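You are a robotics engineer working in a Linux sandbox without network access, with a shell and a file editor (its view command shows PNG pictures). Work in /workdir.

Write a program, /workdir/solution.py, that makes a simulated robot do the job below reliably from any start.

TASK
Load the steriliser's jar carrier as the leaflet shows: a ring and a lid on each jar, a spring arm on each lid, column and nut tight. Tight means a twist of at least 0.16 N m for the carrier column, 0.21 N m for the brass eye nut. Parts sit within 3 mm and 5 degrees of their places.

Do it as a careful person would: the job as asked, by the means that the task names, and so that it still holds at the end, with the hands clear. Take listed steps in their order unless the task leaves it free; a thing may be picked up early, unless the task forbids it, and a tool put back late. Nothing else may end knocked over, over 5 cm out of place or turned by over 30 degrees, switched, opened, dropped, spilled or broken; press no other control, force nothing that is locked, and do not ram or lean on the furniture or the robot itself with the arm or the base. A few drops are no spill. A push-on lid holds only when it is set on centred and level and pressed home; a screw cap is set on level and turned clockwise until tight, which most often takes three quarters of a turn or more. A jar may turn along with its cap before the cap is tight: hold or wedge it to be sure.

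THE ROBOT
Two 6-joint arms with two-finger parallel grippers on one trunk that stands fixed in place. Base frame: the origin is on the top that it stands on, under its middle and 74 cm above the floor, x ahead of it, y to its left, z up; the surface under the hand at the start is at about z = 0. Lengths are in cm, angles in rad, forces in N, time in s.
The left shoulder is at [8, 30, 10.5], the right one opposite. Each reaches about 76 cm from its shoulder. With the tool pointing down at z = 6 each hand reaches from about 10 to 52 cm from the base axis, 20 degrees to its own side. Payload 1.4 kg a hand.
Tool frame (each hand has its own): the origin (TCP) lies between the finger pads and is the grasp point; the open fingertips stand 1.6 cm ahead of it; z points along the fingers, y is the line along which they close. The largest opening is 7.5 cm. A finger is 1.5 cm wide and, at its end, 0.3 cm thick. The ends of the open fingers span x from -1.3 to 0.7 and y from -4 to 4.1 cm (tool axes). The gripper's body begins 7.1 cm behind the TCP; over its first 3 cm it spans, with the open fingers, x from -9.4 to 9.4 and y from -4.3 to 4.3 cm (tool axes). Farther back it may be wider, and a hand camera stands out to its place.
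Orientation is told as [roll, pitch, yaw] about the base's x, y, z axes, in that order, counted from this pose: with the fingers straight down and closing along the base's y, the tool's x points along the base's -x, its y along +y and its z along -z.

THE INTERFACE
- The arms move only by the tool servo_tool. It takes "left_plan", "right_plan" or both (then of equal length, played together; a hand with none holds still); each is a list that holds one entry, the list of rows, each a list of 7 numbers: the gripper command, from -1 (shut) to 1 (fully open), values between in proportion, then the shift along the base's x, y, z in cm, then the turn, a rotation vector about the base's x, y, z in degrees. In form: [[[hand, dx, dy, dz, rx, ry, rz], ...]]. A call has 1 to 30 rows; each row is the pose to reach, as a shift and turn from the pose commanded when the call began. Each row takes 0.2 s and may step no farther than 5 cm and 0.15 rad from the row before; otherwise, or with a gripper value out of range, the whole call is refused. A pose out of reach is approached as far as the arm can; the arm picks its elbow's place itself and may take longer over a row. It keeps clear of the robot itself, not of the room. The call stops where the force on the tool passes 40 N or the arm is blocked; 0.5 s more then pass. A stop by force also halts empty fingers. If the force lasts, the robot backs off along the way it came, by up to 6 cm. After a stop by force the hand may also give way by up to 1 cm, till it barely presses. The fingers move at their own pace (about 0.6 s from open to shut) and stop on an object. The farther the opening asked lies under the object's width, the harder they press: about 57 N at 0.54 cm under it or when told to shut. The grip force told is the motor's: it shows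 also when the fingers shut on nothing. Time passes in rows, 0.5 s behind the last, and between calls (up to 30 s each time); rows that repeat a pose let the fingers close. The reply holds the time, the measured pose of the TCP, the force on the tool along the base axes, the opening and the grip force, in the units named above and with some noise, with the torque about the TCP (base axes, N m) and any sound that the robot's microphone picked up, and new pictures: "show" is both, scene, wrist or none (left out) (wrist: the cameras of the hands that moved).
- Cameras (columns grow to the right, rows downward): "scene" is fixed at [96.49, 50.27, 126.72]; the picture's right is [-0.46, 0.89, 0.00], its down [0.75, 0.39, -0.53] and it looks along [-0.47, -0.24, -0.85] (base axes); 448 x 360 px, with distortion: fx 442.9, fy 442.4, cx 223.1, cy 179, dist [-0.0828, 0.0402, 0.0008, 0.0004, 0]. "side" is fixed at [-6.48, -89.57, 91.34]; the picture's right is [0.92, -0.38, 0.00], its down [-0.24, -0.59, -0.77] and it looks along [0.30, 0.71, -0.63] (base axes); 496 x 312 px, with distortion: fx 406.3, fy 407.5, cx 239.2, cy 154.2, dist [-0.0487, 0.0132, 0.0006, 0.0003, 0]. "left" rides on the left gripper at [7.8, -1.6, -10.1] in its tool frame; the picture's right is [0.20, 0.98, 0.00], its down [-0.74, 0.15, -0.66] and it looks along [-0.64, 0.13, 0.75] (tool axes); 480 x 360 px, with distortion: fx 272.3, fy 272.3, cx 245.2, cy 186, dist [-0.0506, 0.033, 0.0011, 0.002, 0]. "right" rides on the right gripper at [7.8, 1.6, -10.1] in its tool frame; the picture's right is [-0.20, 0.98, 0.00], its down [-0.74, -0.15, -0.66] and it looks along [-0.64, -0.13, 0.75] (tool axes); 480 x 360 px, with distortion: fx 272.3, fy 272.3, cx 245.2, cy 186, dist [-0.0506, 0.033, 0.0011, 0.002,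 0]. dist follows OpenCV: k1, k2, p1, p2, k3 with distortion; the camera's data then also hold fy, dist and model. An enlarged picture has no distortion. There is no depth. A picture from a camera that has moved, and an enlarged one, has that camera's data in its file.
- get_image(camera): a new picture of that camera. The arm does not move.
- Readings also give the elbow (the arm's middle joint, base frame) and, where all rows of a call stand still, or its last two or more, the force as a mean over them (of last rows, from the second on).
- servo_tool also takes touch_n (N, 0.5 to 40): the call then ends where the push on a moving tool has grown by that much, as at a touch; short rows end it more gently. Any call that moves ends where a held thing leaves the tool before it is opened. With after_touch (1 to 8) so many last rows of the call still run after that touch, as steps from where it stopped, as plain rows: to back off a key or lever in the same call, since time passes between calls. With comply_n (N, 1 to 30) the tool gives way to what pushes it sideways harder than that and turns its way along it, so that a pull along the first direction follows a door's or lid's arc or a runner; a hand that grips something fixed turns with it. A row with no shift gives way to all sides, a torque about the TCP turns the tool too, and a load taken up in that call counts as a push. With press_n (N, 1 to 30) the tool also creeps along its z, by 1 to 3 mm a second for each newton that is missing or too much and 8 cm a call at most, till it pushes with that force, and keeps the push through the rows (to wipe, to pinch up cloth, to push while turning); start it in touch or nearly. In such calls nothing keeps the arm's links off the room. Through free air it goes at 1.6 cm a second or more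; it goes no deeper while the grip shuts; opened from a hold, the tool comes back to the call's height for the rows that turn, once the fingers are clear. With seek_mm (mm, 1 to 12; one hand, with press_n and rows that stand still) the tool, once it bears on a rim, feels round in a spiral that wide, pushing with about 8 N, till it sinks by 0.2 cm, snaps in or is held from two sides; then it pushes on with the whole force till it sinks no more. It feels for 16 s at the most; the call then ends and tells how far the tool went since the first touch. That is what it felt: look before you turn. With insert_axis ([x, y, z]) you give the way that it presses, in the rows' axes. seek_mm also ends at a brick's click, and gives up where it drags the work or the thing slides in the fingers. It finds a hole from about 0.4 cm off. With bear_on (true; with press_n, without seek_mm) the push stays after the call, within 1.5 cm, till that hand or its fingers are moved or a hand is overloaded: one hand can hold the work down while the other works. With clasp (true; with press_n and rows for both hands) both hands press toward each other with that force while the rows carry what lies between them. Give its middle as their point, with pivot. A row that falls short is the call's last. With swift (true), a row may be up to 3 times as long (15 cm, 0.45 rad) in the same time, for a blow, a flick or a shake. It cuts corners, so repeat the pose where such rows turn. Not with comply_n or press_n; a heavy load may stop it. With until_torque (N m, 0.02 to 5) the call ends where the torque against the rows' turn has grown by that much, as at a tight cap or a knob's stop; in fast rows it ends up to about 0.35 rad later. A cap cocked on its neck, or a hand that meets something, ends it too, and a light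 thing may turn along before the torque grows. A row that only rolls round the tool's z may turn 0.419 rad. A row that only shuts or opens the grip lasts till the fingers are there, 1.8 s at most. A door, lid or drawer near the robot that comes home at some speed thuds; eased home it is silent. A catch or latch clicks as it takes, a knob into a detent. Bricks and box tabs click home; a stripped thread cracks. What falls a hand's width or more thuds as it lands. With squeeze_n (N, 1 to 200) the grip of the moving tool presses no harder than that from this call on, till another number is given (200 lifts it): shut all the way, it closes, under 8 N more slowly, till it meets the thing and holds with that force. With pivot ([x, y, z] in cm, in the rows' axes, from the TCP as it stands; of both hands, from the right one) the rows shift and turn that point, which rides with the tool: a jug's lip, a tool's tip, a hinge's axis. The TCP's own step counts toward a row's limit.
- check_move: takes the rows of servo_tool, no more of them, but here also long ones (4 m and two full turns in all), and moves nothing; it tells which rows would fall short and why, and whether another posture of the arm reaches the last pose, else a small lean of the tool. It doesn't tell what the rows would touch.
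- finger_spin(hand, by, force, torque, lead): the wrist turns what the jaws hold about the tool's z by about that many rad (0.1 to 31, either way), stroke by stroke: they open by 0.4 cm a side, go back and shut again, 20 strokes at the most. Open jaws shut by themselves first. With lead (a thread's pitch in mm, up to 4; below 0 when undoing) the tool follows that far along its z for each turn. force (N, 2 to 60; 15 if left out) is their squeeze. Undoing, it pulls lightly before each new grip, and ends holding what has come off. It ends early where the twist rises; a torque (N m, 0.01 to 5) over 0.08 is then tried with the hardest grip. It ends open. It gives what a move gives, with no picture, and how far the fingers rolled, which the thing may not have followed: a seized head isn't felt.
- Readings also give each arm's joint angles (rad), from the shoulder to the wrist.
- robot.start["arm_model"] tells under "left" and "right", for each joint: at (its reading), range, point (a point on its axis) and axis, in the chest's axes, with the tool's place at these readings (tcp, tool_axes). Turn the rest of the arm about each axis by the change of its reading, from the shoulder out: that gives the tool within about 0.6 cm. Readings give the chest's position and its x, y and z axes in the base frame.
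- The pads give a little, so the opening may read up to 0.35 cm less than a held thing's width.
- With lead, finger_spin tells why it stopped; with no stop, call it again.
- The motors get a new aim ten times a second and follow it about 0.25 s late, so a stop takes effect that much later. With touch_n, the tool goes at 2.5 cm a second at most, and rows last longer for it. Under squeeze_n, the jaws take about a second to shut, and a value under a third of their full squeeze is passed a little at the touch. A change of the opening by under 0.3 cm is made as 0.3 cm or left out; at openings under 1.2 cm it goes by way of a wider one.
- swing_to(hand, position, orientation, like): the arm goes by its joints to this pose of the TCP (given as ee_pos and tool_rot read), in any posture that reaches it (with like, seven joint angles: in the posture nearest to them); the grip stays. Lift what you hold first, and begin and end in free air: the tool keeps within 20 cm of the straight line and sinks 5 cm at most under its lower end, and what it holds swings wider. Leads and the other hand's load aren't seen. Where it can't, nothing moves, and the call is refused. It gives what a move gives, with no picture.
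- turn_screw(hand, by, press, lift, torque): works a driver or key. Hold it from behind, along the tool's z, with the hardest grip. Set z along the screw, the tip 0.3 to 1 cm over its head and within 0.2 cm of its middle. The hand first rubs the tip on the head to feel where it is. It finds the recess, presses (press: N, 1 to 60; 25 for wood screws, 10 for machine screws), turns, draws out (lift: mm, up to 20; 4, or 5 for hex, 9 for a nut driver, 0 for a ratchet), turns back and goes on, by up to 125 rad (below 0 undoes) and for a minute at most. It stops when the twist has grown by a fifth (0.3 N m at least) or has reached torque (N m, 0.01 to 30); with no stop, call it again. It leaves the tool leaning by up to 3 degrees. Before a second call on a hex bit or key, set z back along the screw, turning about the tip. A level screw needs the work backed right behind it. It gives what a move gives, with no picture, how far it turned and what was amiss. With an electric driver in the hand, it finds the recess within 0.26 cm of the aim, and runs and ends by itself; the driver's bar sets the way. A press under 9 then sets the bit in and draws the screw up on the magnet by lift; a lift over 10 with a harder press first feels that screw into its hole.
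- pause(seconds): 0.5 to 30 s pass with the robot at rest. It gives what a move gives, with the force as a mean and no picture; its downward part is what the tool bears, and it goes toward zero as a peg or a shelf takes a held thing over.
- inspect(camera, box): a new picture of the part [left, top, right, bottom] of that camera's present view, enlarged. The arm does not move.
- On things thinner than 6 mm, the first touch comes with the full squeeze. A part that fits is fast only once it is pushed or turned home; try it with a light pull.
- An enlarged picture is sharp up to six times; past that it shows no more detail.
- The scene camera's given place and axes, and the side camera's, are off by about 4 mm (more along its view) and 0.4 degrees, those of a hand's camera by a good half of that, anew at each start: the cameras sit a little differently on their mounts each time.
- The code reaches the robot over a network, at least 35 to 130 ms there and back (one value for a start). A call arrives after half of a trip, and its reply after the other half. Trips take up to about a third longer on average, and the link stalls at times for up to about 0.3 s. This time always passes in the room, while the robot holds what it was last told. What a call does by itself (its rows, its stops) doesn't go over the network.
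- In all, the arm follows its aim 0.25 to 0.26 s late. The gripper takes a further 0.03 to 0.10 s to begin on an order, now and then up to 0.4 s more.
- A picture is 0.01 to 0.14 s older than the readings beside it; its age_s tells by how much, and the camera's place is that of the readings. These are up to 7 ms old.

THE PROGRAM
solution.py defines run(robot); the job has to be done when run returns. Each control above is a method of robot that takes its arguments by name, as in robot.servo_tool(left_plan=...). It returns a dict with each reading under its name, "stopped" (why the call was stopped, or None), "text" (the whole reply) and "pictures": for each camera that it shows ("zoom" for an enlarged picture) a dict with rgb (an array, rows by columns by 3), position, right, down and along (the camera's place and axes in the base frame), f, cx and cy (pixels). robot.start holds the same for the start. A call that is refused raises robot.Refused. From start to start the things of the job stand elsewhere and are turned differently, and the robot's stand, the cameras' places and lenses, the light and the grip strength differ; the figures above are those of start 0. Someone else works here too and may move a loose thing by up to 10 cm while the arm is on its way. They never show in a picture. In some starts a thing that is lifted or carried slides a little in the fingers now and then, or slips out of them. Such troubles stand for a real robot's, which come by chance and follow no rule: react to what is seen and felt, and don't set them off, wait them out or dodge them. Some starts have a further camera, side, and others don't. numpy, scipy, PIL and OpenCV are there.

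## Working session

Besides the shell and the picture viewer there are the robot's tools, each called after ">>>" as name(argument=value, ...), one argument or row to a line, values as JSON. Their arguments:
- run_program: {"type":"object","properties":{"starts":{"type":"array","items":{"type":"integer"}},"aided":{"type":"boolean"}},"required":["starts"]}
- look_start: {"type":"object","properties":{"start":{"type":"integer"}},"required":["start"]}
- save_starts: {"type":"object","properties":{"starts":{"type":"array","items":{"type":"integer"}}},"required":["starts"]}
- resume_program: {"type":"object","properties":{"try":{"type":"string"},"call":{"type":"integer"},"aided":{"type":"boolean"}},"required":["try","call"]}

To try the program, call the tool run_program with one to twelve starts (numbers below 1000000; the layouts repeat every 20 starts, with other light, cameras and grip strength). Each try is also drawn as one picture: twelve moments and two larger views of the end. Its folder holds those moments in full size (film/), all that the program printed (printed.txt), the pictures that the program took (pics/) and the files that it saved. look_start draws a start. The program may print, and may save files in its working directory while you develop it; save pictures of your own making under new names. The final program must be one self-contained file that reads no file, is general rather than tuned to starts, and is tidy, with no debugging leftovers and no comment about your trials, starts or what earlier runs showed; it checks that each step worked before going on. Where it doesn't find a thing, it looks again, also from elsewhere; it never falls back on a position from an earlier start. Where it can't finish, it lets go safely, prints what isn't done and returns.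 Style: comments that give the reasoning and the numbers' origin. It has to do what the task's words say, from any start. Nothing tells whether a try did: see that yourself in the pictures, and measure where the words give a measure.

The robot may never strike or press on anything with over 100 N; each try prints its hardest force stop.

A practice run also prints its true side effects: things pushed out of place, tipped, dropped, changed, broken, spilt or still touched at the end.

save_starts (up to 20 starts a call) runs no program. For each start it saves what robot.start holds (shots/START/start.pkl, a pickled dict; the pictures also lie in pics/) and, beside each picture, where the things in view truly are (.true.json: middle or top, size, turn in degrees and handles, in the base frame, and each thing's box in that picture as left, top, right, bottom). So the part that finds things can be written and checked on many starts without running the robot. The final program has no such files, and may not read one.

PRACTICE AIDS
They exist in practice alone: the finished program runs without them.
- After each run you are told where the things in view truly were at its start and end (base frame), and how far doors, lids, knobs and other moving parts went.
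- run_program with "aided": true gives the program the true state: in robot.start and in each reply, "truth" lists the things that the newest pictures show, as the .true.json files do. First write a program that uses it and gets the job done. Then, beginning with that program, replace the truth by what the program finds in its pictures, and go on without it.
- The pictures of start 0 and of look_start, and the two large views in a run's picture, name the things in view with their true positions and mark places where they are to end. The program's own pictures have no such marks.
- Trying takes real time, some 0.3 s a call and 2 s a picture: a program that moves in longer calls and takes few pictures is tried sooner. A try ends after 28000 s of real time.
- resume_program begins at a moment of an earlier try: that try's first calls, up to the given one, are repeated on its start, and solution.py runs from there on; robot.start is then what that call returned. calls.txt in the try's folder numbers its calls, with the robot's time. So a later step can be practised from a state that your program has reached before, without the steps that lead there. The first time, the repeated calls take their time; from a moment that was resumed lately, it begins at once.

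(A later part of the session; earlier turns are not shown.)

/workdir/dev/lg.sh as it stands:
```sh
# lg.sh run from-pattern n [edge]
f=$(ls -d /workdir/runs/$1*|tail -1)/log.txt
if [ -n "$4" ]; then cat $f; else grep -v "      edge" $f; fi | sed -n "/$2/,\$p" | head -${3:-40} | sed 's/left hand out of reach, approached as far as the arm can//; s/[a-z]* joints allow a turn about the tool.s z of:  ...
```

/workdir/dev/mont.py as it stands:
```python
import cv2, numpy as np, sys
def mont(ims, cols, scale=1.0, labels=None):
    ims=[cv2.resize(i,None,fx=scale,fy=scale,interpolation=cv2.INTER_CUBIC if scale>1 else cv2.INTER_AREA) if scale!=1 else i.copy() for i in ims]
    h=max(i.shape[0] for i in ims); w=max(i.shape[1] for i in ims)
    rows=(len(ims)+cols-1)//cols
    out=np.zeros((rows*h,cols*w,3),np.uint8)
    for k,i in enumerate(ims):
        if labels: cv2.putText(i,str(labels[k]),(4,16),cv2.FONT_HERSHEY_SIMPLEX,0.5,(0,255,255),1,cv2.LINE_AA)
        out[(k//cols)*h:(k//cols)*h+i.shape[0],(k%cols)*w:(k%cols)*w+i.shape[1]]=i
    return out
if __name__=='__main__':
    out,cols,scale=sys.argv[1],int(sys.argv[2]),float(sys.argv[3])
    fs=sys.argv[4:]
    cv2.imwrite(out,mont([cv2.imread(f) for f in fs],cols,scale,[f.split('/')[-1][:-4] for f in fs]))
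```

```bash
cd /workdir; cat dev/trace.py | cut -c1-260; cat dev/res.py dev/vw.py | cut -c1-260; ls runs/043_start124 | grep -v -e views -e state; ls runs/043_start124 | grep -e state | tr '\n' ' '
```

```text
LOGF=open('log.txt','a',buffering=1); JOB=[None]
def log(*a):
    r=JOB[0].robot if JOB[0] else None
    print('#%d v%d'%(r.n if r else 0,VIEWS[0]),*a,file=LOGF)
def traced(cls,name,before=None,after=None):
    f=getattr(cls,name)
    def g(s,*a,**k):
        x=before(s,*a,**k) if before else None
        try: r=f(s,*a,**k)
        except Failed as e:
            if not getattr(e,'logged',0): log('!!',name,type(e).__name__,e); e.logged=1
            raise
        if after: after(s,x,r,*a,**k)
        return r
    setattr(cls,name,g)
def near_truth(job,part):
    if not TRUTH[0] or not hasattr(job,'W'): return ''
    c=[t for t in TRUTH[0] if [k for n,k in KNAMES.items() if n in t['name']][0] is type(part)]
    if not c: return ''
    t=min(c,key=lambda t:norm(place(job.W,np.array(t['centre']))-part.middle))
    return 'err %s true tilt %s'%(part.middle-place(job.W,np.array(t['centre'])),t.get('tilt'))
SC=[0]; _fe=fit_edges
def tilt(p): return between(p.axis,Z)/DEG
def obs_after(s,x,r,arm,part,*a):
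    sc=agreement(type(part),part.pose,LAST[0])
    log('   see',part.name,'held' if part is arm.held else '',r,'%.2f'%sc,'moved',part.middle-x[0],'%.1fdeg'%(between(part.axis,x[1])/DEG),'tilt %.1f'%tilt(part),near_truth(s,part))
LAST=[None]; _l3=Arm.look
def _look3(s,*a,**k): LAST[0]=_l3(s,*a,**k); return LAST[0]
Arm.look=_look3
traced(Scout,'observe',lambda s,arm,part,*a:(part.middle,part.axis),obs_after)
traced(Scout,'observe_seat',None,lambda s,x,r,a,seat:seat.under and log('   under',seat.shift,'%.2f'%agreement(type(seat.under),shifted(seat.under.pose,seat.shift),LAST[0]),near_truth(s,type(seat.under)(shifted(seat.under.pose,seat.shift))) if type(seat.under)
GOAL=[None]
def open_after(s,x,r,width,*a,**k):
    if width==0: log('    shut w',s.width,'gf',s.reply[s.side+'_finger_force'],'miss',s.tip-GOAL[0][:3,3] if GOAL[0] is not None else '','F',x,s.force,'dt %.1f'%(s.reply['clock']-T0[0]))
T0=[0]
def open_before(s,*a,**k): T0[0]=s.reply['clock']; return s.force
traced(Arm,'open_to',open_before,open_after)
traced(Job,'nudge',lambda s,seat,p:log(' NUDGE',seat.off(p),p.axis))
traced(Scout,'observe_plate',lambda s,a:s.plate.pose,lambda s,x,r,a:log('   plate',r,s.plate.pose[:3,3]-x[:3,3],'%.1fdeg'%(rotvec(s.plate.pose@inverse(x))[2]/DEG),'%.2f'%agreement(Plate,s.plate.pose,LAST[0])))
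traced(Scout,'confirm',lambda s,p,*v:p.middle,lambda s,x,r,p,*v:log('  confirm',p.name,r,'%.2f'%agreement(type(p),p.pose,LAST[0]),p.middle,'moved %.1f'%norm(p.middle-x),'tilt %.1f'%tilt(p),near_truth(s,p)))
traced(Scout,'calibrate_arm',None,lambda s,x,r,a,*k:log('calibrated',a.side,r is not None and r[:3,3]))
traced(Scout,'search',lambda s,p:log('SEARCH',p.name,p.middle))
traced(Scout,'survey',lambda s:log('SURVEY'))
traced(Job,'take',lambda s,a,p,g:log(' take',a.side,p.name,p.middle,'lean %.0f'%(between(-g[:3,2],Z)/DEG),'tool z',(p.pose@g)[:3,2]),lambda s,x,r,a,p,g:log('  took',a.held is not None,'w',a.width,a.held and a.hold[:3,3]-inverse(g)[:3,3]))
traced(Job,'set_down',lambda s,a,g:log(' set down',a.held.name))
traced(Job,'line_up',None,lambda s,x,r,a,seat:r or log('  line_up FAILED'))
for n in('lower','hook'): traced(Job,n,lambda s,a,seat:log(' put',seat.kind.name),lambda s,x,r,a,seat:log('  lowered',r,place(a.pose,a.hold[:3,3])-seat.pose[:3,3],a.force))
_holds=Seat.holds
HL=[0]
def holds(s,p): HL[0]=(s.off(p),rotvec(p.pose@inverse(s.home(p.pose)))/DEG); return _holds(s,p)
Seat.holds=holds
def chk(s,x,r,seat,p): log(' check',p.name,seat.part is p,'off',*HL[0])
traced(Job,'check',None,chk)
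TZ=[]
_rd=Job.run_down
def rd(arm,tools):
    TZ.clear(); r=_rd(arm,tools); log('  stroke',len(tools),r,np.array(TZ),[(t['yaw'],t['centre'][2]) for t in TRUTH[0] or [] if re.search('base|column|nut|spring',t['name'])]); return r
Job.run_down=staticmethod(rd)
traced(Job,'tighten',lambda *a:TZ.clear(),lambda s,x,r,a,p:log('  tighten',r,np.array(TZ),a.force,[(t['yaw'],t['centre'][2]) for t in TRUTH[0] or [] if re.search('base|column|nut|spring',t['name'])]))
traced(Arm,'line',None,lambda s,x,r,*a,**k:TZ.append(s.torque[2]))
def edge_after(s,x,r,goal,point=np.zeros(3),*a,**k):
    GOAL[0]=goal; log('      edge',((place(s.pose,point)-place(goal,point))*10).round(1),'z %.2f'%place(s.pose,point)[2],s.force)
traced(Arm,'edge_to',None,edge_after)
_fill=Job.fill
def fill(s,seat):
    s.step=getattr(s,'step',0)+1; s.filled=getattr(s,'filled',[])
    if s.step<=len(s.filled): return s.filled[s.step-1]
    if s.step>LAST_STEP[0]: raise Failed('dev stop')
    save(s); log('FILL',s.step,seat.kind.name,'t=%s'%s.left.reply.get('clock')); r=_fill(s,seat); s.filled.append(r); return r
Job.fill=fill; LAST_STEP=[99]
def make(robot):
    job=JOB[0]=_Job(robot); job.robot=robot; return job
_Job=Job
def cal_after(s,x,r):
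    if TRUTH[0] and things('base'): s.W=true_frame(s,TRUTH[0])
traced(Scout,'calibrate_arms',None,cal_after)
_run=run; _init=Scout.__init__
def init(s,robot): _init(s,robot); s.robot=robot; JOB[0]=s
Scout.__init__=init
def final(robot):
    r=robot.get_image(camera='scene')
    if JOB[0].plate is not None: snap(robot,'end',JOB[0].plate.middle+4*Z,26)
def run(robot):
    robot=_R(robot); TRUTH[0]=robot.start.get('truth'); _run(robot); final(robot)
def resume(robot,path):
    job=JOB[0]=load(robot,path); job.step=0; return job

def run(robot):
    import glob
    now=robot.start; robot=_R(robot)
    c=[]
    for f in RES:
        class U(pickle.Unpickler):
            def persistent_load(s,n): return globals().get(n)
        j=U(open(f,'rb')).load()[0]; c.append((abs(j.left.reply['clock']-now['clock'])+norm(np.array(j.left.reply['left_ee_pos'])-now['left_ee_pos']),f))
    log(sorted(c)[0]); job=resume(robot,min(c)[1])
    for p in job.loaded:
        if isinstance(p,Jar):
            cup=min(place(job.plate.pose,Plate.cups),key=lambda c:norm(c-p.pose[:3,3])); p.pose=along(p.pose,Z,cup)
    job.calibrate_arms=job.survey0=lambda:None
    try: job.load(); print('loaded')
    except Failed as e: print('not done',e)
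    for a in job.arms: job.park(a)
    final(robot)
exec(open('/workdir/dev/ld.py').read())
# vw.py cols scale run:n,n,n ...
ims=[];L=[]
for a in sys.argv[3:]:
    run,ns=a.split(':')
    for n in ns.split(','): ims.append(bgr(lv(run,int(n)))); L.append(run[-2:]+':'+n)
cv2.imwrite('/workdir/v/a.png',mont(ims,int(sys.argv[1]),float(sys.argv[2]),L))
calls.txt
drop01.png
drop03.png
drop10.png
end.png
film
film.png
log.txt
pics
printed.txt
solution.py
state_0126.pkl state_0179.pkl state_0449.pkl state_0474.pkl state_0486.pkl state_0531.pkl state_0561.pkl state_0636.pkl state_0662.pkl state_0690.pkl state_0717.pkl state_0746.pkl state_0758.pkl 
```

```bash
cd /workdir; bash dev/lg.sh 043_start124 "DROP lid" 45; cat dev/ld.py | cut -c1-220; grep -n "def save" -A12 dev/hook.py | cut -c1-200
```

```text
#759 v224 DROP lid [7.2 -6.1 13.2] -> [(array([10.2, -9.8, .7]), 180)]
#760 v224 !! line_up Lost the lid is not where it was
#760 v224 SEARCH lid [37.45 25.96 13.19]
#773 v230 confirm lid True .38 [39.91 21.94 .87] moved .2 tilt 7.0 err [-.07 -.03 .17] tt 180
#773 v230 take left lid [39.91 21.94 .87] lean 0 tool z [.03 -.12 -.99]
#776 v231 see lid True .37 moved [.08 -.01 -.05] 3.6deg tilt 3.6 err [.01 -.04 .12] tt 180
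#779 v232 see lid True .37 moved [.02 0. .04] .4deg tilt 3.3 err [.03 -.03 .17] tt 180
#783 v232 shut w 5.3 gf 11.9 miss [.07 .02 .12] F [.1 .1 .1] [-.5 .4 -.6] dt 2.8
#785 v233 see lid held True .35 moved [-.03 -.06 .03] 1.3deg tilt 2.3 err [.11 -.13 .3] tt 180
#785 v233 took True w 5.3 [-.07 -.03 .09]
#785 v233 put lid
#789 v234 plate True [.15 .02 -.01] .0deg .58
#790 v235 under [.08 -.02 -.02] .59 err [.01 .03 -.11] tt 0
#791 v236 see lid held True .36 moved [-.06 -.12 .02] .9deg tilt .8 err [.09 .07 .27] tt 178
#799 v237 plate True [-.04 .03 .02] .1deg .56
#800 v238 under [.07 -.05 -.02] .55 err [-.04 .06 -.11] tt 0
#801 v239 see lid held True .37 moved [-.01 -.01 .1] 1.4deg tilt 1.6 err [.05 .09 .32] tt 179
#809 v240 plate True [.02 -0. .01] -.0deg .57
#810 v241 under [.07 -.05 -.02] .56 err [-.02 .06 -.09] tt 0
#811 v242 see lid held True .37 moved [-.01 -.02 .02] .6deg tilt .5 err [.06 .03 .34] tt 179
#819 v243 plate True [-.04 -.02 -.01] -.0deg .55
#820 v244 under [.07 -.06 -.03] .55 err [-.04 .03 -.12] tt 0
#821 v245 see lid held True .38 moved [0. -.01 0.] .9deg tilt .8 err [.04 -.05 .35] tt 179
#829 v246 plate True [.01 .08 -.01] .1deg .53
#830 v247 under [.07 -.06 -.03] .54 err [-.05 .12 -.12] tt 0
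#831 v248 see lid held True .37 moved [.01 .02 .02] .5deg tilt .5 err [-.02 .05 .35] tt 179
#839 v249 plate True [.01 -.07 -0.] -.1deg .53
#840 v250 under [.08 -.06 -.03] .53 err [-.02 .04 -.12] tt 0
#841 v251 see lid held True .35 moved [.01 -0. .02] .4deg tilt .5 err [.04 -.05 .28] tt 179
#849 v252 plate True [-.01 0. .01] .1deg .54
#850 v253 under [.07 -.06 -.03] .52 err [-.03 .05 -.13] tt 0
#851 v254 see lid held True .36 moved [-0. -.05 -.03] .2deg tilt .4 err [.09 .02 .31] tt 179
#859 v255 plate True [0. -.03 -0.] -.1deg .55
#860 v256 under [.07 -.06 -.04] .51 err [-.02 .01 -.14] tt 0
#861 v257 see lid held True .35 moved [-.01 .01 -.04] .8deg tilt .8 err [.08 -.03 .3] tt 179
#869 v258 plate True [-.03 .02 .01] .1deg .52
#870 v259 under [.07 -.06 -.03] .54 err [-.05 .04 -.12] tt 0
#871 v260 see lid held True .36 moved [-.01 .03 .04] 1.3deg tilt 1.4 err [.02 -.02 .29] tt 180
#879 v261 plate True [.02 .02 -0.] .0deg .58
#880 v262 under [.06 -.07 -.04] .48 err [-.05 .08 -.13] tt 0
#881 v263 see lid held True .35 moved [0. -0. -.05] .8deg tilt .8 err [.02 -.01 .26] tt 179
#887 v263 lowered False [.28 -.06 2.04] [1.2 .2 .5]
#887 v263 set down lid
#889 v264 see lid held True .34 moved [.02 -.13 -.06] .1deg tilt .7 err [0. .22 .28] tt 179
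#896 v265 see lid True .37 moved [.08 -.22 .23] 2.8deg tilt 2.8 err [-.01 .29 .18] tt 180
import glob,pickle,os,sys
sys.path.insert(0,'/workdir/dev')
for _f in sorted(glob.glob('/workdir/src/*.py')): exec(compile(open(_f).read(),_f,'exec'))
np.set_printoptions(precision=2, suppress=True, linewidth=220)
from mont import mont
def lv(run,n=None):
    f=run if n is None else '%s/views_%03d.pkl'%(rn(run),n)
    d=pickle.load(open(f,'rb')); v=View.__new__(View); v.__dict__.update(d)
    v.rgb=cv2.imdecode(d['png'],1); v.free=cv2.imdecode(d['free'],0); v.n=int(f[-7:-4]); v.file=f; return v
def rn(run):
    return run if '/' in run else sorted(glob.glob('/workdir/runs/%s*'%run))[-1]
def lvs(run): return [lv(f) for f in sorted(glob.glob(rn(run)+'/views_*.pkl'))]
class Fake:
    def __init__(s,i): s.start=pickle.load(open('/workdir/shots/%d/start.pkl'%(i%20),'rb'))
def bgr(v,mask=True):
    im=v.rgb[:,:,::-1].copy()
    if mask: cv2.drawContours(im,cv2.findContours(v.free,cv2.RETR_LIST,cv2.CHAIN_APPROX_NONE)[0],-1,(255,0,255),1)
    return im
def things(name,tr): return [t for t in tr if name in t['name']]
_lv=lv
def lv(*a):
    v=_lv(*a); v.slopes={}; return v
KNAMES={'base':Plate,'cherry':Jar,'jar ring':Ring,'jar lid':Lid,'spring':Spring,'column':Column,'nut':Nut}
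def kind_of(name): return [k for n,k in KNAMES.items() if n in name][0]
def draw(v,kind,pose,S=2,enh=False,crop=True,col=(0,255,255)):
    im=bgr(v,0)
    if enh:
        f=im.astype(np.float32); b=cv2.GaussianBlur(f,(0,0),15); im=np.clip(128+(cv2.GaussianBlur(f,(0,0),.7)-b)*3+(b-128)*.6,0,255).astype(np.uint8)
    u=v.pixels(place(pose,kind(pose).hull)); c=(u.min(0)+u.max(0))/2; w=(u.max(0)-u.min(0)).max()*1.15
    N=int(240*S); s=N/w; M=np.array([[s,0,N/2-s*c[0]],[0,s,N/2-s*c[1]]])
    im=cv2.warpAffine(im,M,(N,N),flags=cv2.INTER_CUBIC)
    sh=np.r_[kind.outline,kind.details]
    for p in showing(kind,sh,pose,v)[2]: cv2.circle(im,tuple((16*(M@np.r_[p,1])).round().astype(int)),int(10*S),col,-1,cv2.LINE_AA,4)
    return im
def groups(run):
    W=pickle.load(open(rn(run)+'/W.pkl','rb')); vs=[v for v in lvs(run) if v.tag not in('cal','survey')]; out=[]
    for t in W['T']:
        c=place(W['W'],np.array(t['centre'])); g=[v for v in vs if v.tag==t['name']]
        g=[v for v in g if min((x for x in W['T'] if x['name']==t['name']),key=lambda x:norm(v.pixels(place(W['W'],np.array(x['centre'])))-v.size/2)) is t]
        if g: out.append((kind_of(t['name']),t,c,g))
    return out
44:def save(job,tag=''):
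45-    arms=(job.left,job.right); r=job.robot; keep=[(a.robot,a.reply) for a in arms]
46-    job.robot=None
47-    for a in arms: a.robot=None; a.reply={k:v for k,v in a.reply.items() if k!='pictures'}
48-    import io
49-    class P(pickle.Pickler):
50-        def persistent_id(s,o): return o.__name__ if isinstance(o,type) and globals().get(o.__name__) is o and o.__module__==Job.__module__ else None
51-    f=open('state_%04d.pkl'%r.n,'wb'); P(f).dump((job,r.start,r.n,TRUTH[0])); f.close()
52-    job.robot=r
53-    for a,(x,y) in zip(arms,keep): a.robot,a.reply=x,y
54-def load(robot,path):
55-    class U(pickle.Unpickler):
56-        def persistent_load(s,n): return globals()[n]
```

```bash
cd /workdir; for r in 123 130 131 136; do grep -A14 "DROP lid" runs/043_start$r/log.txt | grep -v edge | tail -12 | grep -e confirm -e "see lid" | sed 's/  */ /g' | cut -c1-120; done; grep -e "confirm lid" runs/043_start124/log.txt | head -5| sed 's/  */ /g' | cut -c1-120;  grep -e "see lid" runs/043_start124/log.txt | head -6| sed 's/  */ /g' | cut -c1-120
```

```text
#683 v184 confirm lid True 0.41 [26.76 7.75 1.21] moved 0.1 tilt 11.9 err [-0.06 -0.11 0.21] true tilt 168
#686 v185 see lid True 0.39 moved [ 0.06 -0.01 0.04] 2.6deg tilt 9.9 err [-0.01 -0.12 0.24] true tilt 168
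#688 v186 see lid True 0.38 moved [ 0.09 0.02 -0.06] 1.6deg tilt 11.4 err [ 0.09 -0.1 0.18] true tilt 168
#694 v187 see lid held True 0.35 moved [-0.02 -0.01 0.05] 0.6deg tilt 11.7 err [ 0.04 -0.1 0.27] true tilt 169
#744 v216 confirm lid True 0.35 [43.7 13.24 1.02] moved 0.8 tilt 2.5 err [-0.09 -0.2 0.32] true tilt 180
#748 v217 see lid True 0.37 moved [ 0.11 0.14 -0.04] 0.0deg tilt 2.6 err [ 0.02 -0.06 0.28] true tilt 180
#750 v218 see lid True 0.36 moved [-0.03 -0.04 -0.04] 1.9deg tilt 0.8 err [-0.01 -0.1 0.24] true tilt 180
#756 v219 see lid held True 0.33 moved [ 0.02 -0.03 0.07] 0.6deg tilt 1.3 err [ 0.04 -0.12 0.41] true tilt 179
#769 v207 confirm lid True 0.38 [43.59 20.1 0.8 ] moved 0.1 tilt 2.5 err [0.04 0.04 0.1 ] true tilt 180
#773 v208 see lid True 0.37 moved [0.04 0.08 0.09] 2.2deg tilt 0.4 err [0.08 0.13 0.19] true tilt 180
#775 v209 see lid True 0.35 moved [0.01 0.03 0.05] 0.1deg tilt 0.4 err [0.09 0.15 0.24] true tilt 180
#780 v210 see lid held True 0.34 moved [-0.03 -0.02 0.06] 0.6deg tilt 0.7 err [0.08 0.06 0.31] true tilt 179
#785 v213 see lid held True 0.34 moved [ 0. 0.04 -0.02] 0.2deg tilt 0.6 err [0.07 0.06 0.23] true tilt 179
#790 v219 confirm lid True 0.42 [35.32 11.57 1.26] moved 0.2 tilt 13.5 err [ 0.06 -0.04 0.16] true tilt 166
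#793 v220 see lid True 0.20 moved [ 0.04 -0.14 -0.05] 0.0deg tilt 13.5 err [ 0.09 -0.17 0.11] true tilt 166
#795 v221 see lid True 0.19 moved [-0.01 0.09 0.1 ] 0.0deg tilt 13.5 err [ 0.09 -0.08 0.22] true tilt 166
#800 v222 see lid held True 0.21 moved [ 0.09 -0.02 0.01] 1.4deg tilt 12.2 err [ 0.09 -0.13 0.28] true tilt 166
#806 v225 see lid held True 0.34 moved [ 0.12 -0.07 -0.03] 0.4deg tilt 0.5 err [0.06 0.02 0.29] true tilt 178
#107 v49 confirm lid True 0.30 [40.65 12.91 1.31] moved 0.8 tilt 6.5 err [-0.11 0.03 -0.19] true tilt 0
#113 v52 confirm lid True 0.36 [44.55 0.77 1.27] moved 1.1 tilt 4.2 err [ 0.07 -0.04 -0.23] true tilt 0
#120 v54 confirm lid True 0.35 [30.86 -1.44 1.29] moved 0.2 tilt 3.3 err [-0.44 -0.23 -0.21] true tilt 0
#124 v56 confirm lid True 0.39 [ 31.31 -11.24 1.4 ] moved 0.3 tilt 2.5 err [-0.37 -0.23 -0.1 ] true tilt 0
#773 v230 confirm lid True 0.38 [39.91 21.94 0.87] moved 0.2 tilt 7.0 err [-0.07 -0.03 0.17] true tilt 180
#749 v222 see lid True 0.42 moved [ 0.56 -0.25 0.15] 6.2deg tilt 0.3 err [ 0.05 -0.12 -0.03] true tilt 0
#751 v223 see lid True 0.40 moved [ 0.06 0.06 -0.03] 0.1deg tilt 0.4 err [ 0.11 -0.06 -0.06] true tilt 0
#756 v224 see lid held True 0.37 moved [-0.01 -0.06 0.03] 0.2deg tilt 0.6 err [ 0.06 -0.02 0.06] true tilt 1
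#776 v231 see lid True 0.37 moved [ 0.08 -0.01 -0.05] 3.6deg tilt 3.6 err [ 0.01 -0.04 0.12] true tilt 180
#779 v232 see lid True 0.37 moved [0.02 0. 0.04] 0.4deg tilt 3.3 err [ 0.03 -0.03 0.17] true tilt 180
#785 v233 see lid held True 0.35 moved [-0.03 -0.06 0.03] 1.3deg tilt 2.3 err [ 0.11 -0.13 0.3 ] true tilt 180
```

```bash
cd /workdir; python3 dev/vw.py 4 0.75 043_start124:230,231,232,233,49,52,222,224 043_start130:216,217 043_start131:207,208
```

```text
(no output)
```

View /workdir/v/a.png

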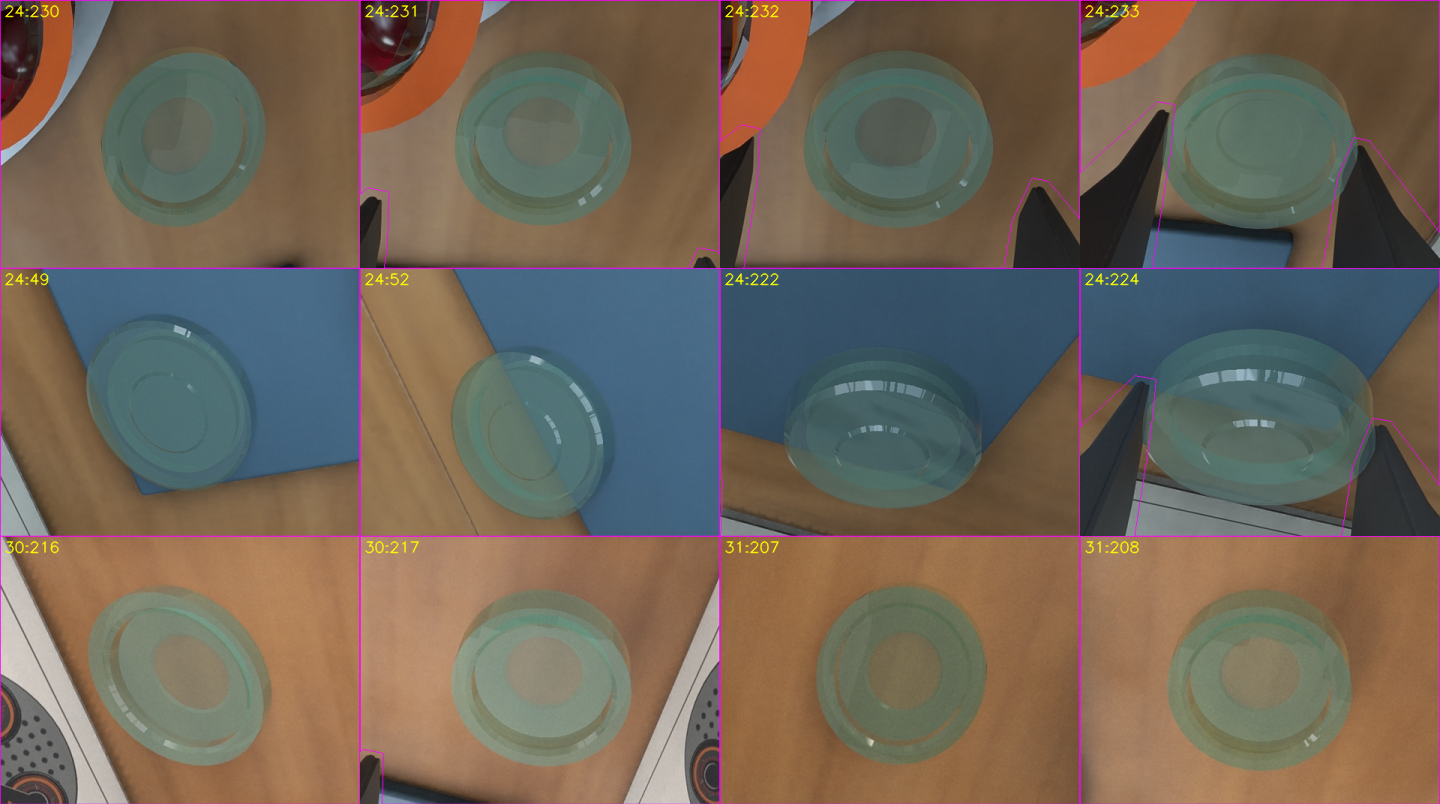

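```bash
cd /workdir; python3 - <<'E'
import cv2,numpy as np,glob,sys
sys.path.insert(0,'dev')
from mont import mont
fs=['runs/043_start%s/end.png'%s for s in (121,139,128,126,137)]+['runs/041_start93/end.png']
cv2.imwrite('v/a.png',mont([cv2.imread(f) for f in fs],3,1.0,[f[14:17] for f in fs]))
E
cat dev/t18.py | cut -c1-200; python3 dev/t18.py 2>&1 | tail -40 | cut -c1-170; cat src/a_geo.py | sed -n 1,110p | grep -A3 "^def " | grep -v "^--" | grep -v '^$' | cut -c1-150
```

```text
exec(open('/workdir/dev/ld.py').read()); exec(open('/workdir/dev/st.py').read())
import re
NM={'ring':'jar ring','jar':'cherry','lid':'jar lid','spring':'spring','column':'column','eye nut':'nut'}
for run in sorted(d[14:] for d in glob.glob('/workdir/runs/0[3-9]*')):
    if not os.path.exists(rn(run)+'/log.txt'): continue
    L=open(rn(run)+'/log.txt').read().split('\n')
    for i,a in enumerate(L[:-3]):
        m=re.search(r'v(\d+) SEARCH ([a-z ]+) \[([^\]]*)\]',L[i+2]); r=re.search(r'in row (\d+).*held thing left',a)
        if r and m:
            n=int(m[1]); p=np.array(m[3].split(),float)
            try: T0=lv(run,n).truth; 
            except Exception: continue
            out=None
            for k in range(1,8):
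                try: T=lv(run,n+k).truth
                except Exception: break
                if T:
                    c=[t for t in things(NM[m[2]],T) if not any(norm(np.array(t['centre'])-u['centre'])<.3 for u in things(NM[m[2]],T0))]
                    if c: out=c[0]; break
            pl=things('base',T0 or []) or things('base',T or [])
            print(run,m[2],L[i+1].split()[3],'row',r[1],'z %.0f'%p[2],'from plate',pl and round(norm(flat(p-pl[0]['centre']))),'->',out and (np.round(np.array(out['centre'])-flat(p),1),out['tilt']))
032_start25 jar line_up row 7 z 12 from plate 29 -> (array([0.1, 7.5, 4.3]), 0)
032_start25 ring line_up row 12 z 12 from plate 9 -> (array([ 0.4, -1.5,  1. ]), 0)
034_start35 ring line row 4 z 3 from plate 18 -> None
034_start35 lid line row 6 z 5 from plate 26 -> (array([1. , 0.1, 1.5]), 0)
034_start36 ring line_up row 8 z 9 from plate 24 -> (array([-0.1, -4.8,  1.9]), 20)
034_start36 lid line row 7 z 3 from plate 15 -> None
035_start38 jar line_up row 6 z 9 from plate 26 -> (array([-2.5,  4. ,  4.3]), 0)
035_start38 eye nut set_down row 22 z 18 from plate 20 -> (array([4.9, 7.1, 2.2]), 0)
037_start41 column line row 6 z 4 from plate 21 -> (array([-0. , -0.8,  1.3]), 92)
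037_start51 lid line_up row 8 z 9 from plate 26 -> (array([ 2.1, -1.7,  1.5]), 0)
037_start60 ring line_up row 10 z 8 from plate 15 -> (array([-1.3, -2.1,  1.2]), 18)
037_start60 ring edge_to row 1 z 8 from plate 6 -> (array([-0.5,  0. ,  7.5]), 12)
037_start63 jar line_up row 12 z 9 from plate 23 -> (array([-1.8,  4.5,  4.3]), 0)
037_start63 lid line_up row 7 z 13 from plate 12 -> (array([ 4.5, -3.9,  1.1]), 11)
040_start73 column line_up row 3 z 9 from plate 42 -> (array([ 1.1, -0.3,  5.3]), 0)
040_start73 ring line_up row 7 z 10 from plate 29 -> (array([-2.5, -6. ,  1. ]), 0)
040_start76 spring line_up row 7 z 11 from plate 19 -> (array([0.6, 4.1, 2.1]), 7)
041_start93 column set_down row 8 z 10 from plate 48 -> (array([10.3,  2.5,  1.3]), 92)
041_start93 ring line_up row 25 z 13 from plate 6 -> (array([ 2.4, -1.3,  4.7]), 86)
041_start95 jar line row 7 z 8 from plate 48 -> None
041_start95 spring line_up row 5 z 7 from plate 26 -> (array([2. , 2.7, 1.5]), 0)
041_start99 jar line_up row 5 z 13 from plate 35 -> (array([1.4, 3.2, 4.3]), 0)
042_start112 ring line_up row 19 z 10 from plate 16 -> (array([-0.7,  0.4,  1.2]), 12)
042_start112 spring line row 6 z 4 from plate 25 -> None
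042_start118 eye nut set_down row 6 z 12 from plate 38 -> (array([ 2.6, -0.9,  1.9]), 117)
043_start121 column line_up row 5 z 18 from plate 37 -> (array([4.9, 7.2, 1.3]), 92)
043_start124 lid line_up row 9 z 8 from plate 20 -> (array([-5.6,  2.5,  1.5]), 180)
043_start130 column set_down row 5 z 13 from plate 32 -> (array([ 4.1, -8.7,  1.3]), 92)
043_start130 ring line_up row 18 z 16 from plate 10 -> (array([ 6. , -3.6,  0.2]), 180)
043_start130 ring line_up row 9 z 17 from plate 9 -> (array([-5.9, -6.6,  0.2]), 180)
043_start130 lid line_up row 7 z 6 from plate 27 -> (array([-6.2,  2.5,  0.9]), 171)
043_start131 ring line_up row 4 z 7 from plate 34 -> (array([-1.6, -4.7,  1.8]), 0)
043_start137 ring edge_to row 4 z 8 from plate 6 -> (array([ 0. , -0.6,  7.9]), 0)
def norm(v):
    return np.linalg.norm(v, axis=-1)
def unit(v):
    return v / np.maximum(norm(v), 1e-12)[..., None]
def cross(a, b):
    return a[..., [1, 2, 0]] * b[..., [2, 0, 1]] - a[..., [2, 0, 1]] * b[..., [1, 2, 0]]
def flat(v):
    return v * [1, 1, 0]
def heading(angle):
    return np.array([np.cos(angle), np.sin(angle), 0.0])
def bearing(v):
    return np.arctan2(v[1], v[0])
def wrap(angle, period=2 * np.pi):
    return (angle + period / 2) % period - period / 2
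def between(a, b):
    return np.arctan2(norm(cross(a, b)), a @ b)
def rot(vector):
    return cv2.Rodrigues(np.asarray(vector, float))[0]
def rotvec(matrix):
    return cv2.Rodrigues(np.ascontiguousarray(matrix[:3, :3]))[0].ravel()
def swing(a, b):
    """The shortest rotation that takes direction a to direction b."""
    return rot(unit(cross(a, b)) * between(a, b))
def frame(position=(0, 0, 0), rotation=np.eye(3)):
    pose = np.eye(4)
    pose[:3, :3], pose[:3, 3] = rotation, position
    return pose
def place(pose, points):
    return np.asarray(points, float) @ pose[:3, :3].T + pose[:3, 3]
def place_all(poses, points):
    poses = np.asarray(poses)
    return points @ poses[:, :3, :3].transpose(0, 2, 1) + poses[:, None, :3, 3]
def shifted(pose, shift):
    return frame(pose[:3, 3] + shift, pose[:3, :3])
def turned(pose, rotation, pivot):
    return frame(pivot - rotation @ pivot, rotation) @ pose
def drawn_back(tools, back, up=0.0):
    """Tool poses moved back along their own z, and upward."""
    tools = np.array(tools)
    tools[..., :3, 3] += up * Z - back * tools[..., :3, 2]
def along(pose, axis, position):
    """The pose with its z swung onto an axis by the shortest way, at a new position."""
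    return frame(position, swing(pose[:3, 2], axis) @ pose[:3, :3])
def spins(count):
```

View /workdir/v/a.png

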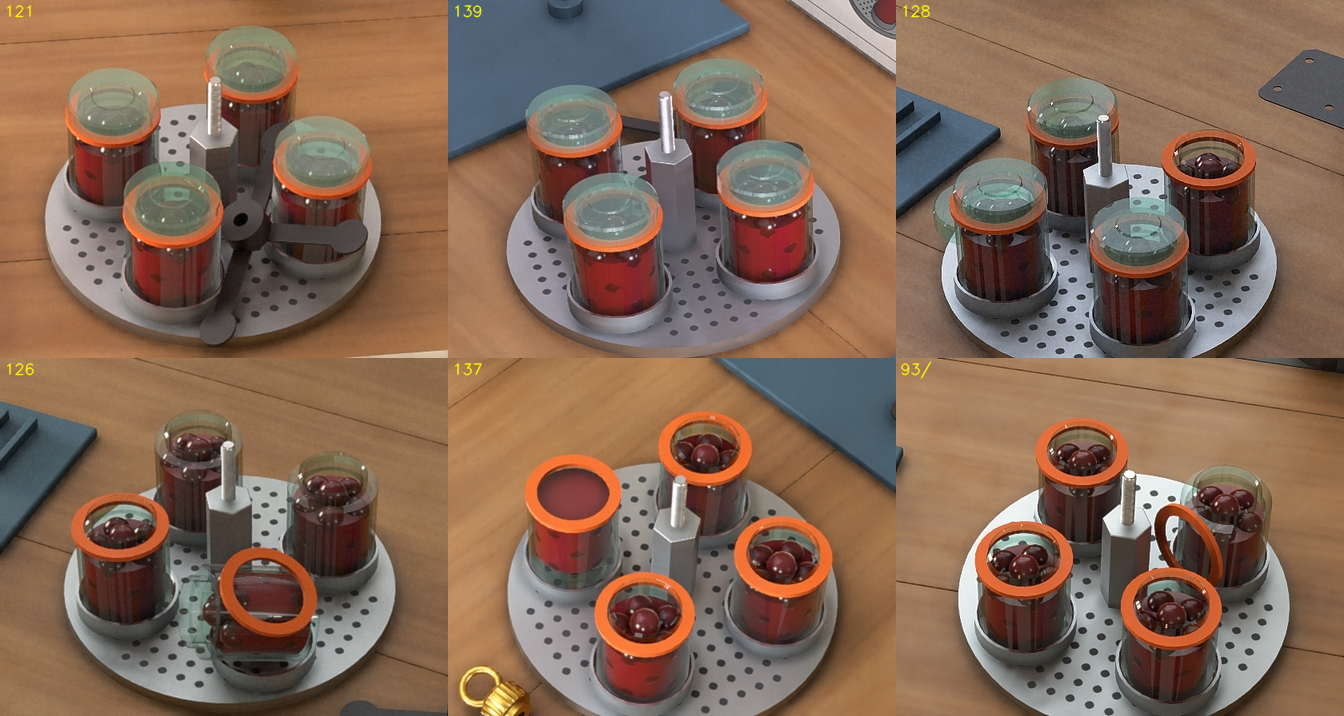

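```bash
cd /workdir; bash dev/lg.sh 043_start137 "v83 DROP jar" 24 | grep -v -e plate -e shut; echo; bash dev/lg.sh 043_start137 "v120 DROP jar" 32 | grep -v -e plate -e shut; echo; bash dev/lg.sh 043_start126 "DROP jar" 22 | grep -v -e plate -e shut; grep -h "confirm jar" runs/04[23]*/log.txt | grep -v "true tilt 0$" | sed 's/  */ /g' | cut -c1-130
```

```text
#322 v83 DROP jar [1.4 8.7 9.8] -> [(array([5.2, 15.2, 2.8]), 89)]
#323 v83 !! line_up Lost the jar is not where it was
#323 v83 SEARCH jar [38.18 33.37 9.76]
#336 v89 confirm jar True .42 [41.84 37.36 2.67] moved 1.2 tilt 89.6 err [.12 -.03 -.03] tt 90
#336 v89 take left jar [15.45 70.1 3.49] lean 0 tool z [-.01 .01 -1.]
#339 v90 see jar True .46 moved [.18 -.06 .01] .7deg tilt .4 err [.32 .26 -.01] tt 0
#343 v91 see jar True .45 moved [.04 .04 .03] .0deg tilt .4 err [.37 .3 .02] tt 0
#348 v92 see jar held True .38 moved [.05 .01 -.03] .1deg tilt .4 err [.22 .28 .11] tt 1
#348 v92 took True w 5.34 [.02 .04 .03]
#348 v92 put jar
#353 v94 see jar held True .44 moved [-.09 -.18 -.04] .2deg tilt .6 err [.11 .06 -.13] tt 1
#359 v94 lowered True [-.12 .01 -.16] [-2.5 .3 -3.]
#364 v96 see jar True .52 moved [-.11 .03 -.17] .1deg tilt .1 err [.13 .11 -.12] tt 0
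#364 v96 check jar True off [-.12 -.04 -.13] [-.08 -.11 -0.]
#364 v96 FILL 3 jar t=760.1
#364 v96 take left jar [34.99 66.12 4.29] lean 30 tool z [-.25 .46 -.85]
#367 v97 see jar True .49 moved [.08 .06 .08] .1deg tilt 2.0 err [.3 .19 .06] tt 0
#370 v98 see jar True .47 moved [-.1 .08 0.] .1deg tilt 1.9 err [.2 .27 .06] tt 0
#375 v99 see jar held True .48 moved [-.12 .06 .02] 1.4deg tilt .6 err [.16 .36 .15] tt 0
#375 v99 took True w 5.34 [-.06 .09 .06]

#459 v120 DROP jar [-3.5 -4.6 14.1] -> [(array([-13.8, -11.9, 2.7]), 90)]
#460 v120 !! line_up Lost the jar is not where it was
#460 v120 SEARCH jar [29.6 21.9 14.07]
#474 v126 confirm jar True .31 [17.23 16.08 2.61] moved 1.4 tilt 90.5 err [.01 -1.72 -.09] tt 90
#474 v126 take right jar [17.23 16.08 2.61] lean 40 tool z [-.06 .77 -.64]
#480 v127 see jar True .48 moved [-.12 .05 -.04] .7deg tilt 91.1 err [-.11 -1.67 -.13] tt 90
#482 v128 see jar True .44 moved [.04 .03 -.02] .3deg tilt 91.1 err [-.07 -1.64 -.15] tt 90
#487 v129 see jar held True .44 moved [-.01 -.02 -.08] 6.2deg tilt 85.2 err [.06 -1.52 -.08] tt 91
#487 v129 took True w 5.31 [.3 -.23 .3]
#487 v129 set down jar
#490 v130 see jar held True .34 moved [.01 -.13 .13] .6deg tilt 1.8 err [-.25 .12 1.84] tt 174
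#495 v130 [call 495 text: right hand out of reach, approached as far as the arm can: row 1 (row 1: the arm can't take that pose from this posture; short by .0 cm and .052
#497 v131 see jar True .28 moved [.06 .25 -.07] .0deg tilt .0 err [-.28 -.07 -.07] tt 180
#497 v131 take left jar [18.56 10.25 3.43] lean 0 tool z [-0. -0. -1.]
#503 v132 see jar True .30 moved [.19 .06 -.09] .0deg tilt .1 err [-.09 -.01 -.16] tt 180
#505 v133 see jar True .32 moved [-.05 .01 -.04] 1.1deg tilt 1.0 err [-.14 -0. -.21] tt 180
#510 v134 see jar held True .33 moved [.04 .01 1.72] 3.0deg tilt 4.1 err [-.09 -.04 1.63] tt 179
#510 v134 took True w 5.31 [-.13 .09 -1.65]
#510 v134 put jar
#515 v136 see jar held True .30 moved [-.11 -.18 -.21] 11.5deg tilt 11.6 err [-.21 -.2 1.33] tt 176
#519 v138 see jar held True .25 moved [.02 .01 0.] 1.7deg tilt 2.0 err [-.32 -.38 1.26] tt 164
#528 v140 see jar held True .27 moved [-.04 -.22 -.09] 5.8deg tilt 5.8 err [-.37 -.53 1.17] tt 165
#531 v142 see jar held True .28 moved [-.27 .16 -1.94] 2.7deg tilt 3.0 err [-.6 -.24 -.65] tt 171
#535 v144 see jar held True .26 moved [.01 .03 -.02] .3deg tilt .3 err [-.48 -.29 -.67] tt 173
#541 v144 lowered True [-.23 .04 -.34] [.6 -1.5 -1.8]

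#414 v108 DROP jar [4.5 6.1 9.9] -> [(array([4.6, 3.4, 4.3]), 75)]
#415 v108 !! line_up Lost the jar is not where it was
#415 v108 SEARCH jar [37.74 18. 9.91]
#428 v114 confirm jar True .27 [37.69 15.57 4.34] moved .2 tilt 12.3 err [-.12 .32 .04] tt 75
#428 v114 take left jar [37.69 15.57 4.34] lean 0 tool z [.14 .16 -.98]
#432 v115 see jar True .27 moved [.31 -.55 -.59] 8.3deg tilt 18.2 err [.2 -.23 -.55] tt 75
#434 v116 see jar True .28 moved [.18 -.24 .22] 17.5deg tilt 35.2 err [.37 -.47 -.33] tt 75
#443 v116 !! take Lost the jar is not where it was
#443 v116 SEARCH jar [38.18 14.77 3.97]
#456 v122 confirm jar True .30 [37.65 15.57 3.69] moved .4 tilt 19.3 err [.04 .33 -.61] tt 74
#456 v122 take left jar [37.65 15.57 3.69] lean 0 tool z [.16 -.29 -.94]
#460 v123 see jar True .32 moved [.17 .1 .01] .1deg tilt 19.4 err [.21 .43 -.6] tt 74
#462 v124 see jar True .28 moved [.07 -.13 .03] .0deg tilt 19.4 err [.28 .3 -.57] tt 74
#467 v125 see jar held True .30 moved [.04 .13 -.81] 6.0deg tilt 20.9 err [.29 .42 -1.33] tt 75
#467 v125 took True w 5.46 [-.08 .34 .75]
#467 v125 put jar
#471 v127 see jar held True .32 moved [.02 .04 -.02] .7deg tilt .3 err [.45 1.04 -1.05] tt 95
#477 v127 lowered True [-.41 .08 -.38] [-.9 .8 -2.8]
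#96 v43 confirm jar True 0.54 [45.89 61.98 4.15] moved 0.8 tilt 17.1 err [0.15 0.13 0.05] true tilt 18
#105 v48 confirm jar True 0.49 [19.67 46.33 3.83] moved 0.3 tilt 11.3 err [ 0.1 0.28 -0.07] true tilt 12
#100 v45 confirm jar True 0.51 [49.45 60.26 3.56] moved 0.5 tilt 11.8 err [-0.16 0.33 -0.34] true tilt 11
#96 v44 confirm jar True 0.47 [20.43 56.54 3.97] moved 0.3 tilt 10.3 err [0.01 0.24 0.07] true tilt 11
#101 v45 confirm jar True 0.49 [52.15 53.18 3.72] moved 0.5 tilt 12.9 err [ 0.27 0.01 -0.18] true tilt 12
#408 v108 confirm jar True 0.27 [38.31 21.08 4.66] moved 0.3 tilt 21.0 err [0.07 1.02 0.36] true tilt 75
#450 v118 confirm jar True 0.48 [38.45 21.65 3.88] moved 1.7 tilt 106.8 err [ 0.03 -0.02 -0.22] true tilt 107
#96 v43 confirm jar True 0.50 [49.49 62.85 3.83] moved 0.6 tilt 12.2 err [-0.28 0.32 -0.17] true tilt 13
#469 v124 confirm jar True 0.45 [18.15 18.49 2.53] moved 2.2 tilt 89.9 err [-0.11 -0.12 -0.17] true tilt 90
#501 v155 confirm jar True 0.35 [46.12 26.08 3.54] moved 1.4 tilt 77.4 err [ 0.77 1.07 -0.06] true tilt 119
#588 v177 confirm jar True 0.40 [46. 25.43 2.46] moved 0.3 tilt 88.9 err [ 0.24 0.01 -0.24] true tilt 90
#102 v46 confirm jar True 0.46 [21.64 44.94 3.84] moved 0.1 tilt 12.5 err [-0.14 0.15 -0.06] true tilt 12
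#428 v114 confirm jar True 0.27 [37.69 15.57 4.34] moved 0.2 tilt 12.3 err [-0.12 0.32 0.04] true tilt 75
#456 v122 confirm jar True 0.30 [37.65 15.57 3.69] moved 0.4 tilt 19.3 err [ 0.04 0.33 -0.61] true tilt 74
#478 v125 confirm jar True 0.40 [33.34 36.52 2.5 ] moved 1.6 tilt 89.3 err [ 0.03 -0.09 -0.2 ] true tilt 90
#473 v125 confirm jar True 0.42 [36.36 25.16 2.48] moved 1.2 tilt 89.5 err [ 0.1 0.18 -0.22] true tilt 90
#96 v43 confirm jar True 0.49 [45.86 62.1 4.01] moved 0.9 tilt 16.1 err [ 0.04 0.15 -0.09] true tilt 18
#100 v45 confirm jar True 0.54 [19.29 63.65 3.94] moved 0.2 tilt 10.1 err [0.18 0.16 0.04] true tilt 10
#106 v48 confirm jar True 0.49 [20.76 43.03 4.03] moved 0.2 tilt 14.5 err [ 0.13 0.24 -0.07] true tilt 16
#409 v111 confirm jar True 0.47 [47.28 33.49 2.52] moved 1.5 tilt 88.8 err [ 0.15 -0.03 -0.18] true tilt 90
#105 v48 confirm jar True 0.45 [19.7 46.33 3.88] moved 0.2 tilt 10.4 err [ 0.12 0.29 -0.02] true tilt 12
#336 v89 confirm jar True 0.42 [41.84 37.36 2.67] moved 1.2 tilt 89.6 err [ 0.12 -0.03 -0.03] true tilt 90
#474 v126 confirm jar True 0.31 [17.23 16.08 2.61] moved 1.4 tilt 90.5 err [ 0.01 -1.72 -0.09] true tilt 90
#102 v46 confirm jar True 0.50 [14.83 57.51 3.84] moved 0.2 tilt 10.2 err [-0.1 0.08 -0.06] true tilt 11
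```

```bash
cd /workdir; cp -r src bak/src8; cat dev/st.py dev/t19.py dev/sub.py | cut -c1-240; sed -n 1,20p src/c_plate.py; grep -n "def spins" -A22 src/a_geo.py
```

```text
class Dummy: pass
def state(run,k=-1):
    f=sorted(glob.glob(rn(run)+'/state_*.pkl'))[k]
    class U(pickle.Unpickler):
        def persistent_load(s,n): return globals().get(n,Dummy)
    job,start,n,T=U(open(f,'rb')).load(); job.start=start
    tr={}
    T=truth(int(rn(run).split('start')[-1])) if 0 else T
    return job,T
def true_frame(job,T):
    b=things('base',T)[0]; P=frame([*b['centre'][:2],0],rot(Z*b['yaw']*DEG))
    return same_way(job.plate.pose,P)@inverse(P)
# replay confirm and observe on recorded views
exec(open('/workdir/dev/ld.py').read()); exec(open('/workdir/dev/st.py').read())
import re
KN={k.name:k for k in KINDS}
for run in sys.argv[1:]:
    job,T=state(run,0); L=open(rn(run)+'/log.txt').read().split('FILL 1 ')[0].split('\n'); n0=int([l for l in L if 'SURVEY' in l][0].split()[1][1:])
    vs=[v for v in [lv(run,n) for n in range(n0+1,n0+21)] if v.focal[0]<300]; out=run[-3:]
    job.room.parts=[job.plate]; job.go=lambda *a:None; job.make_way=lambda a:None
    for k in (Nut,Column):
        m=[m for l in L if (m:=re.search(r'v(\d+) +confirm (%s) (True|False) [\d.]+ \[([^\]]*)\].*err \[([^\]]*)\] true tilt (\d+)'%k.name,l))][0]
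        v=lv(run,int(m[1])); c=np.array(m[4].split(),float)-np.array(m[5].split(),float)
        Arm.look=lambda s,p=None:v
        p=detect(k,vs,job.room,np.array([k.level]),())[0]; e0=norm(p.middle-c); ok=job.confirm(p,vs,np.array([k.level])); e1=norm(p.middle-c); ok2=job.observe(job.left,p)
        out+=' | %s %.1f %s %.1f tilt %.0f/%s %s %.1f'%(k.name,e0,ok,e1,between(p.axis,Z)/DEG,m[6],ok2,norm(p.middle-c))
    print(out,flush=True)
def sub(f,a,b,n=1):
    f='/workdir/src/'+[x for x in __import__('os').listdir('/workdir/src') if x.startswith(f)][0]
    s=open(f).read(); assert s.count(a)>=1,(f,a); open(f,'w').write(s.replace(a,b) if n==0 else s.replace(a,b,n))
def between(f,a,b,new):
    f='/workdir/src/'+[x for x in __import__('os').listdir('/workdir/src') if x.startswith(f)][0]
    s=open(f).read(); i=s.index(a); j=s.index(b,i) if b else len(s); open(f,'w').write(s[:i]+new+s[j:])


# ---------------------------------------------------------------- the carrier's plate

PLATE_TOP = 0.8
# The plate's holes, measured in pictures from above: a square grid, 2 to 9 cm from the middle.
PITCH = 1.2


def find_holes(view, middle, half):
    """Pixels of dark round spots, 0.5 cm wide and lighter all round, at the plate's height."""
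    step, reach = 0.06, 7
    colours, shown, points = view.from_above([*middle[:2], PLATE_TOP], half, step)
    level = np.log(colours.astype(np.float32).mean(2) + 8)
    smooth = cv2.GaussianBlur(level, (0, 0), 2)
    depth = cv2.morphologyEx(smooth, cv2.MORPH_BLACKHAT, cv2.getStructuringElement(cv2.MORPH_ELLIPSE, (13, 13)))
    shown = cv2.erode(shown.astype(np.uint8), np.ones((2 * reach + 1,) * 2), borderValue=0) > 0
    down, across = np.mgrid[-reach:reach + 1, -reach:reach + 1]
    disc = np.hypot(down, across) <= reach + 0.5
    rim = disc & (np.hypot(down, across) > reach - 0.9)
110:def spins(count):
111-    return np.array([frame(rotation=rot(Z * 2 * np.pi * i / count)) for i in range(count)])
112-
113-
114-def nudged(pose, step):
115-    """The pose after a small shift and turn (6 numbers) in its own axes."""
116-    return pose @ frame(step[:3], rot(step[3:6]))
117-
118-
119-def blend(a, b, share):
120-    turn = rot(rotvec(b[:3, :3] @ a[:3, :3].T) * share)
121-    return frame(a[:3, 3] + (b[:3, 3] - a[:3, 3]) * share, turn @ a[:3, :3])
122-
123-
124-def alike(a, b):
125-    """Whether two poses of a part differ by no more than two looks at it may."""
126-    return norm(a[:3, 3] - b[:3, 3]) < 0.6 and between(a[:3, 2], b[:3, 2]) < 0.1
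127-
128-
129-def circle(radius, height, count=48):
130-    angle = (np.arange(count) + 0.5) * 2 * np.pi / count
131-    return np.c_[radius * np.cos(angle), radius * np.sin(angle), np.full(count, height)]
132-
```

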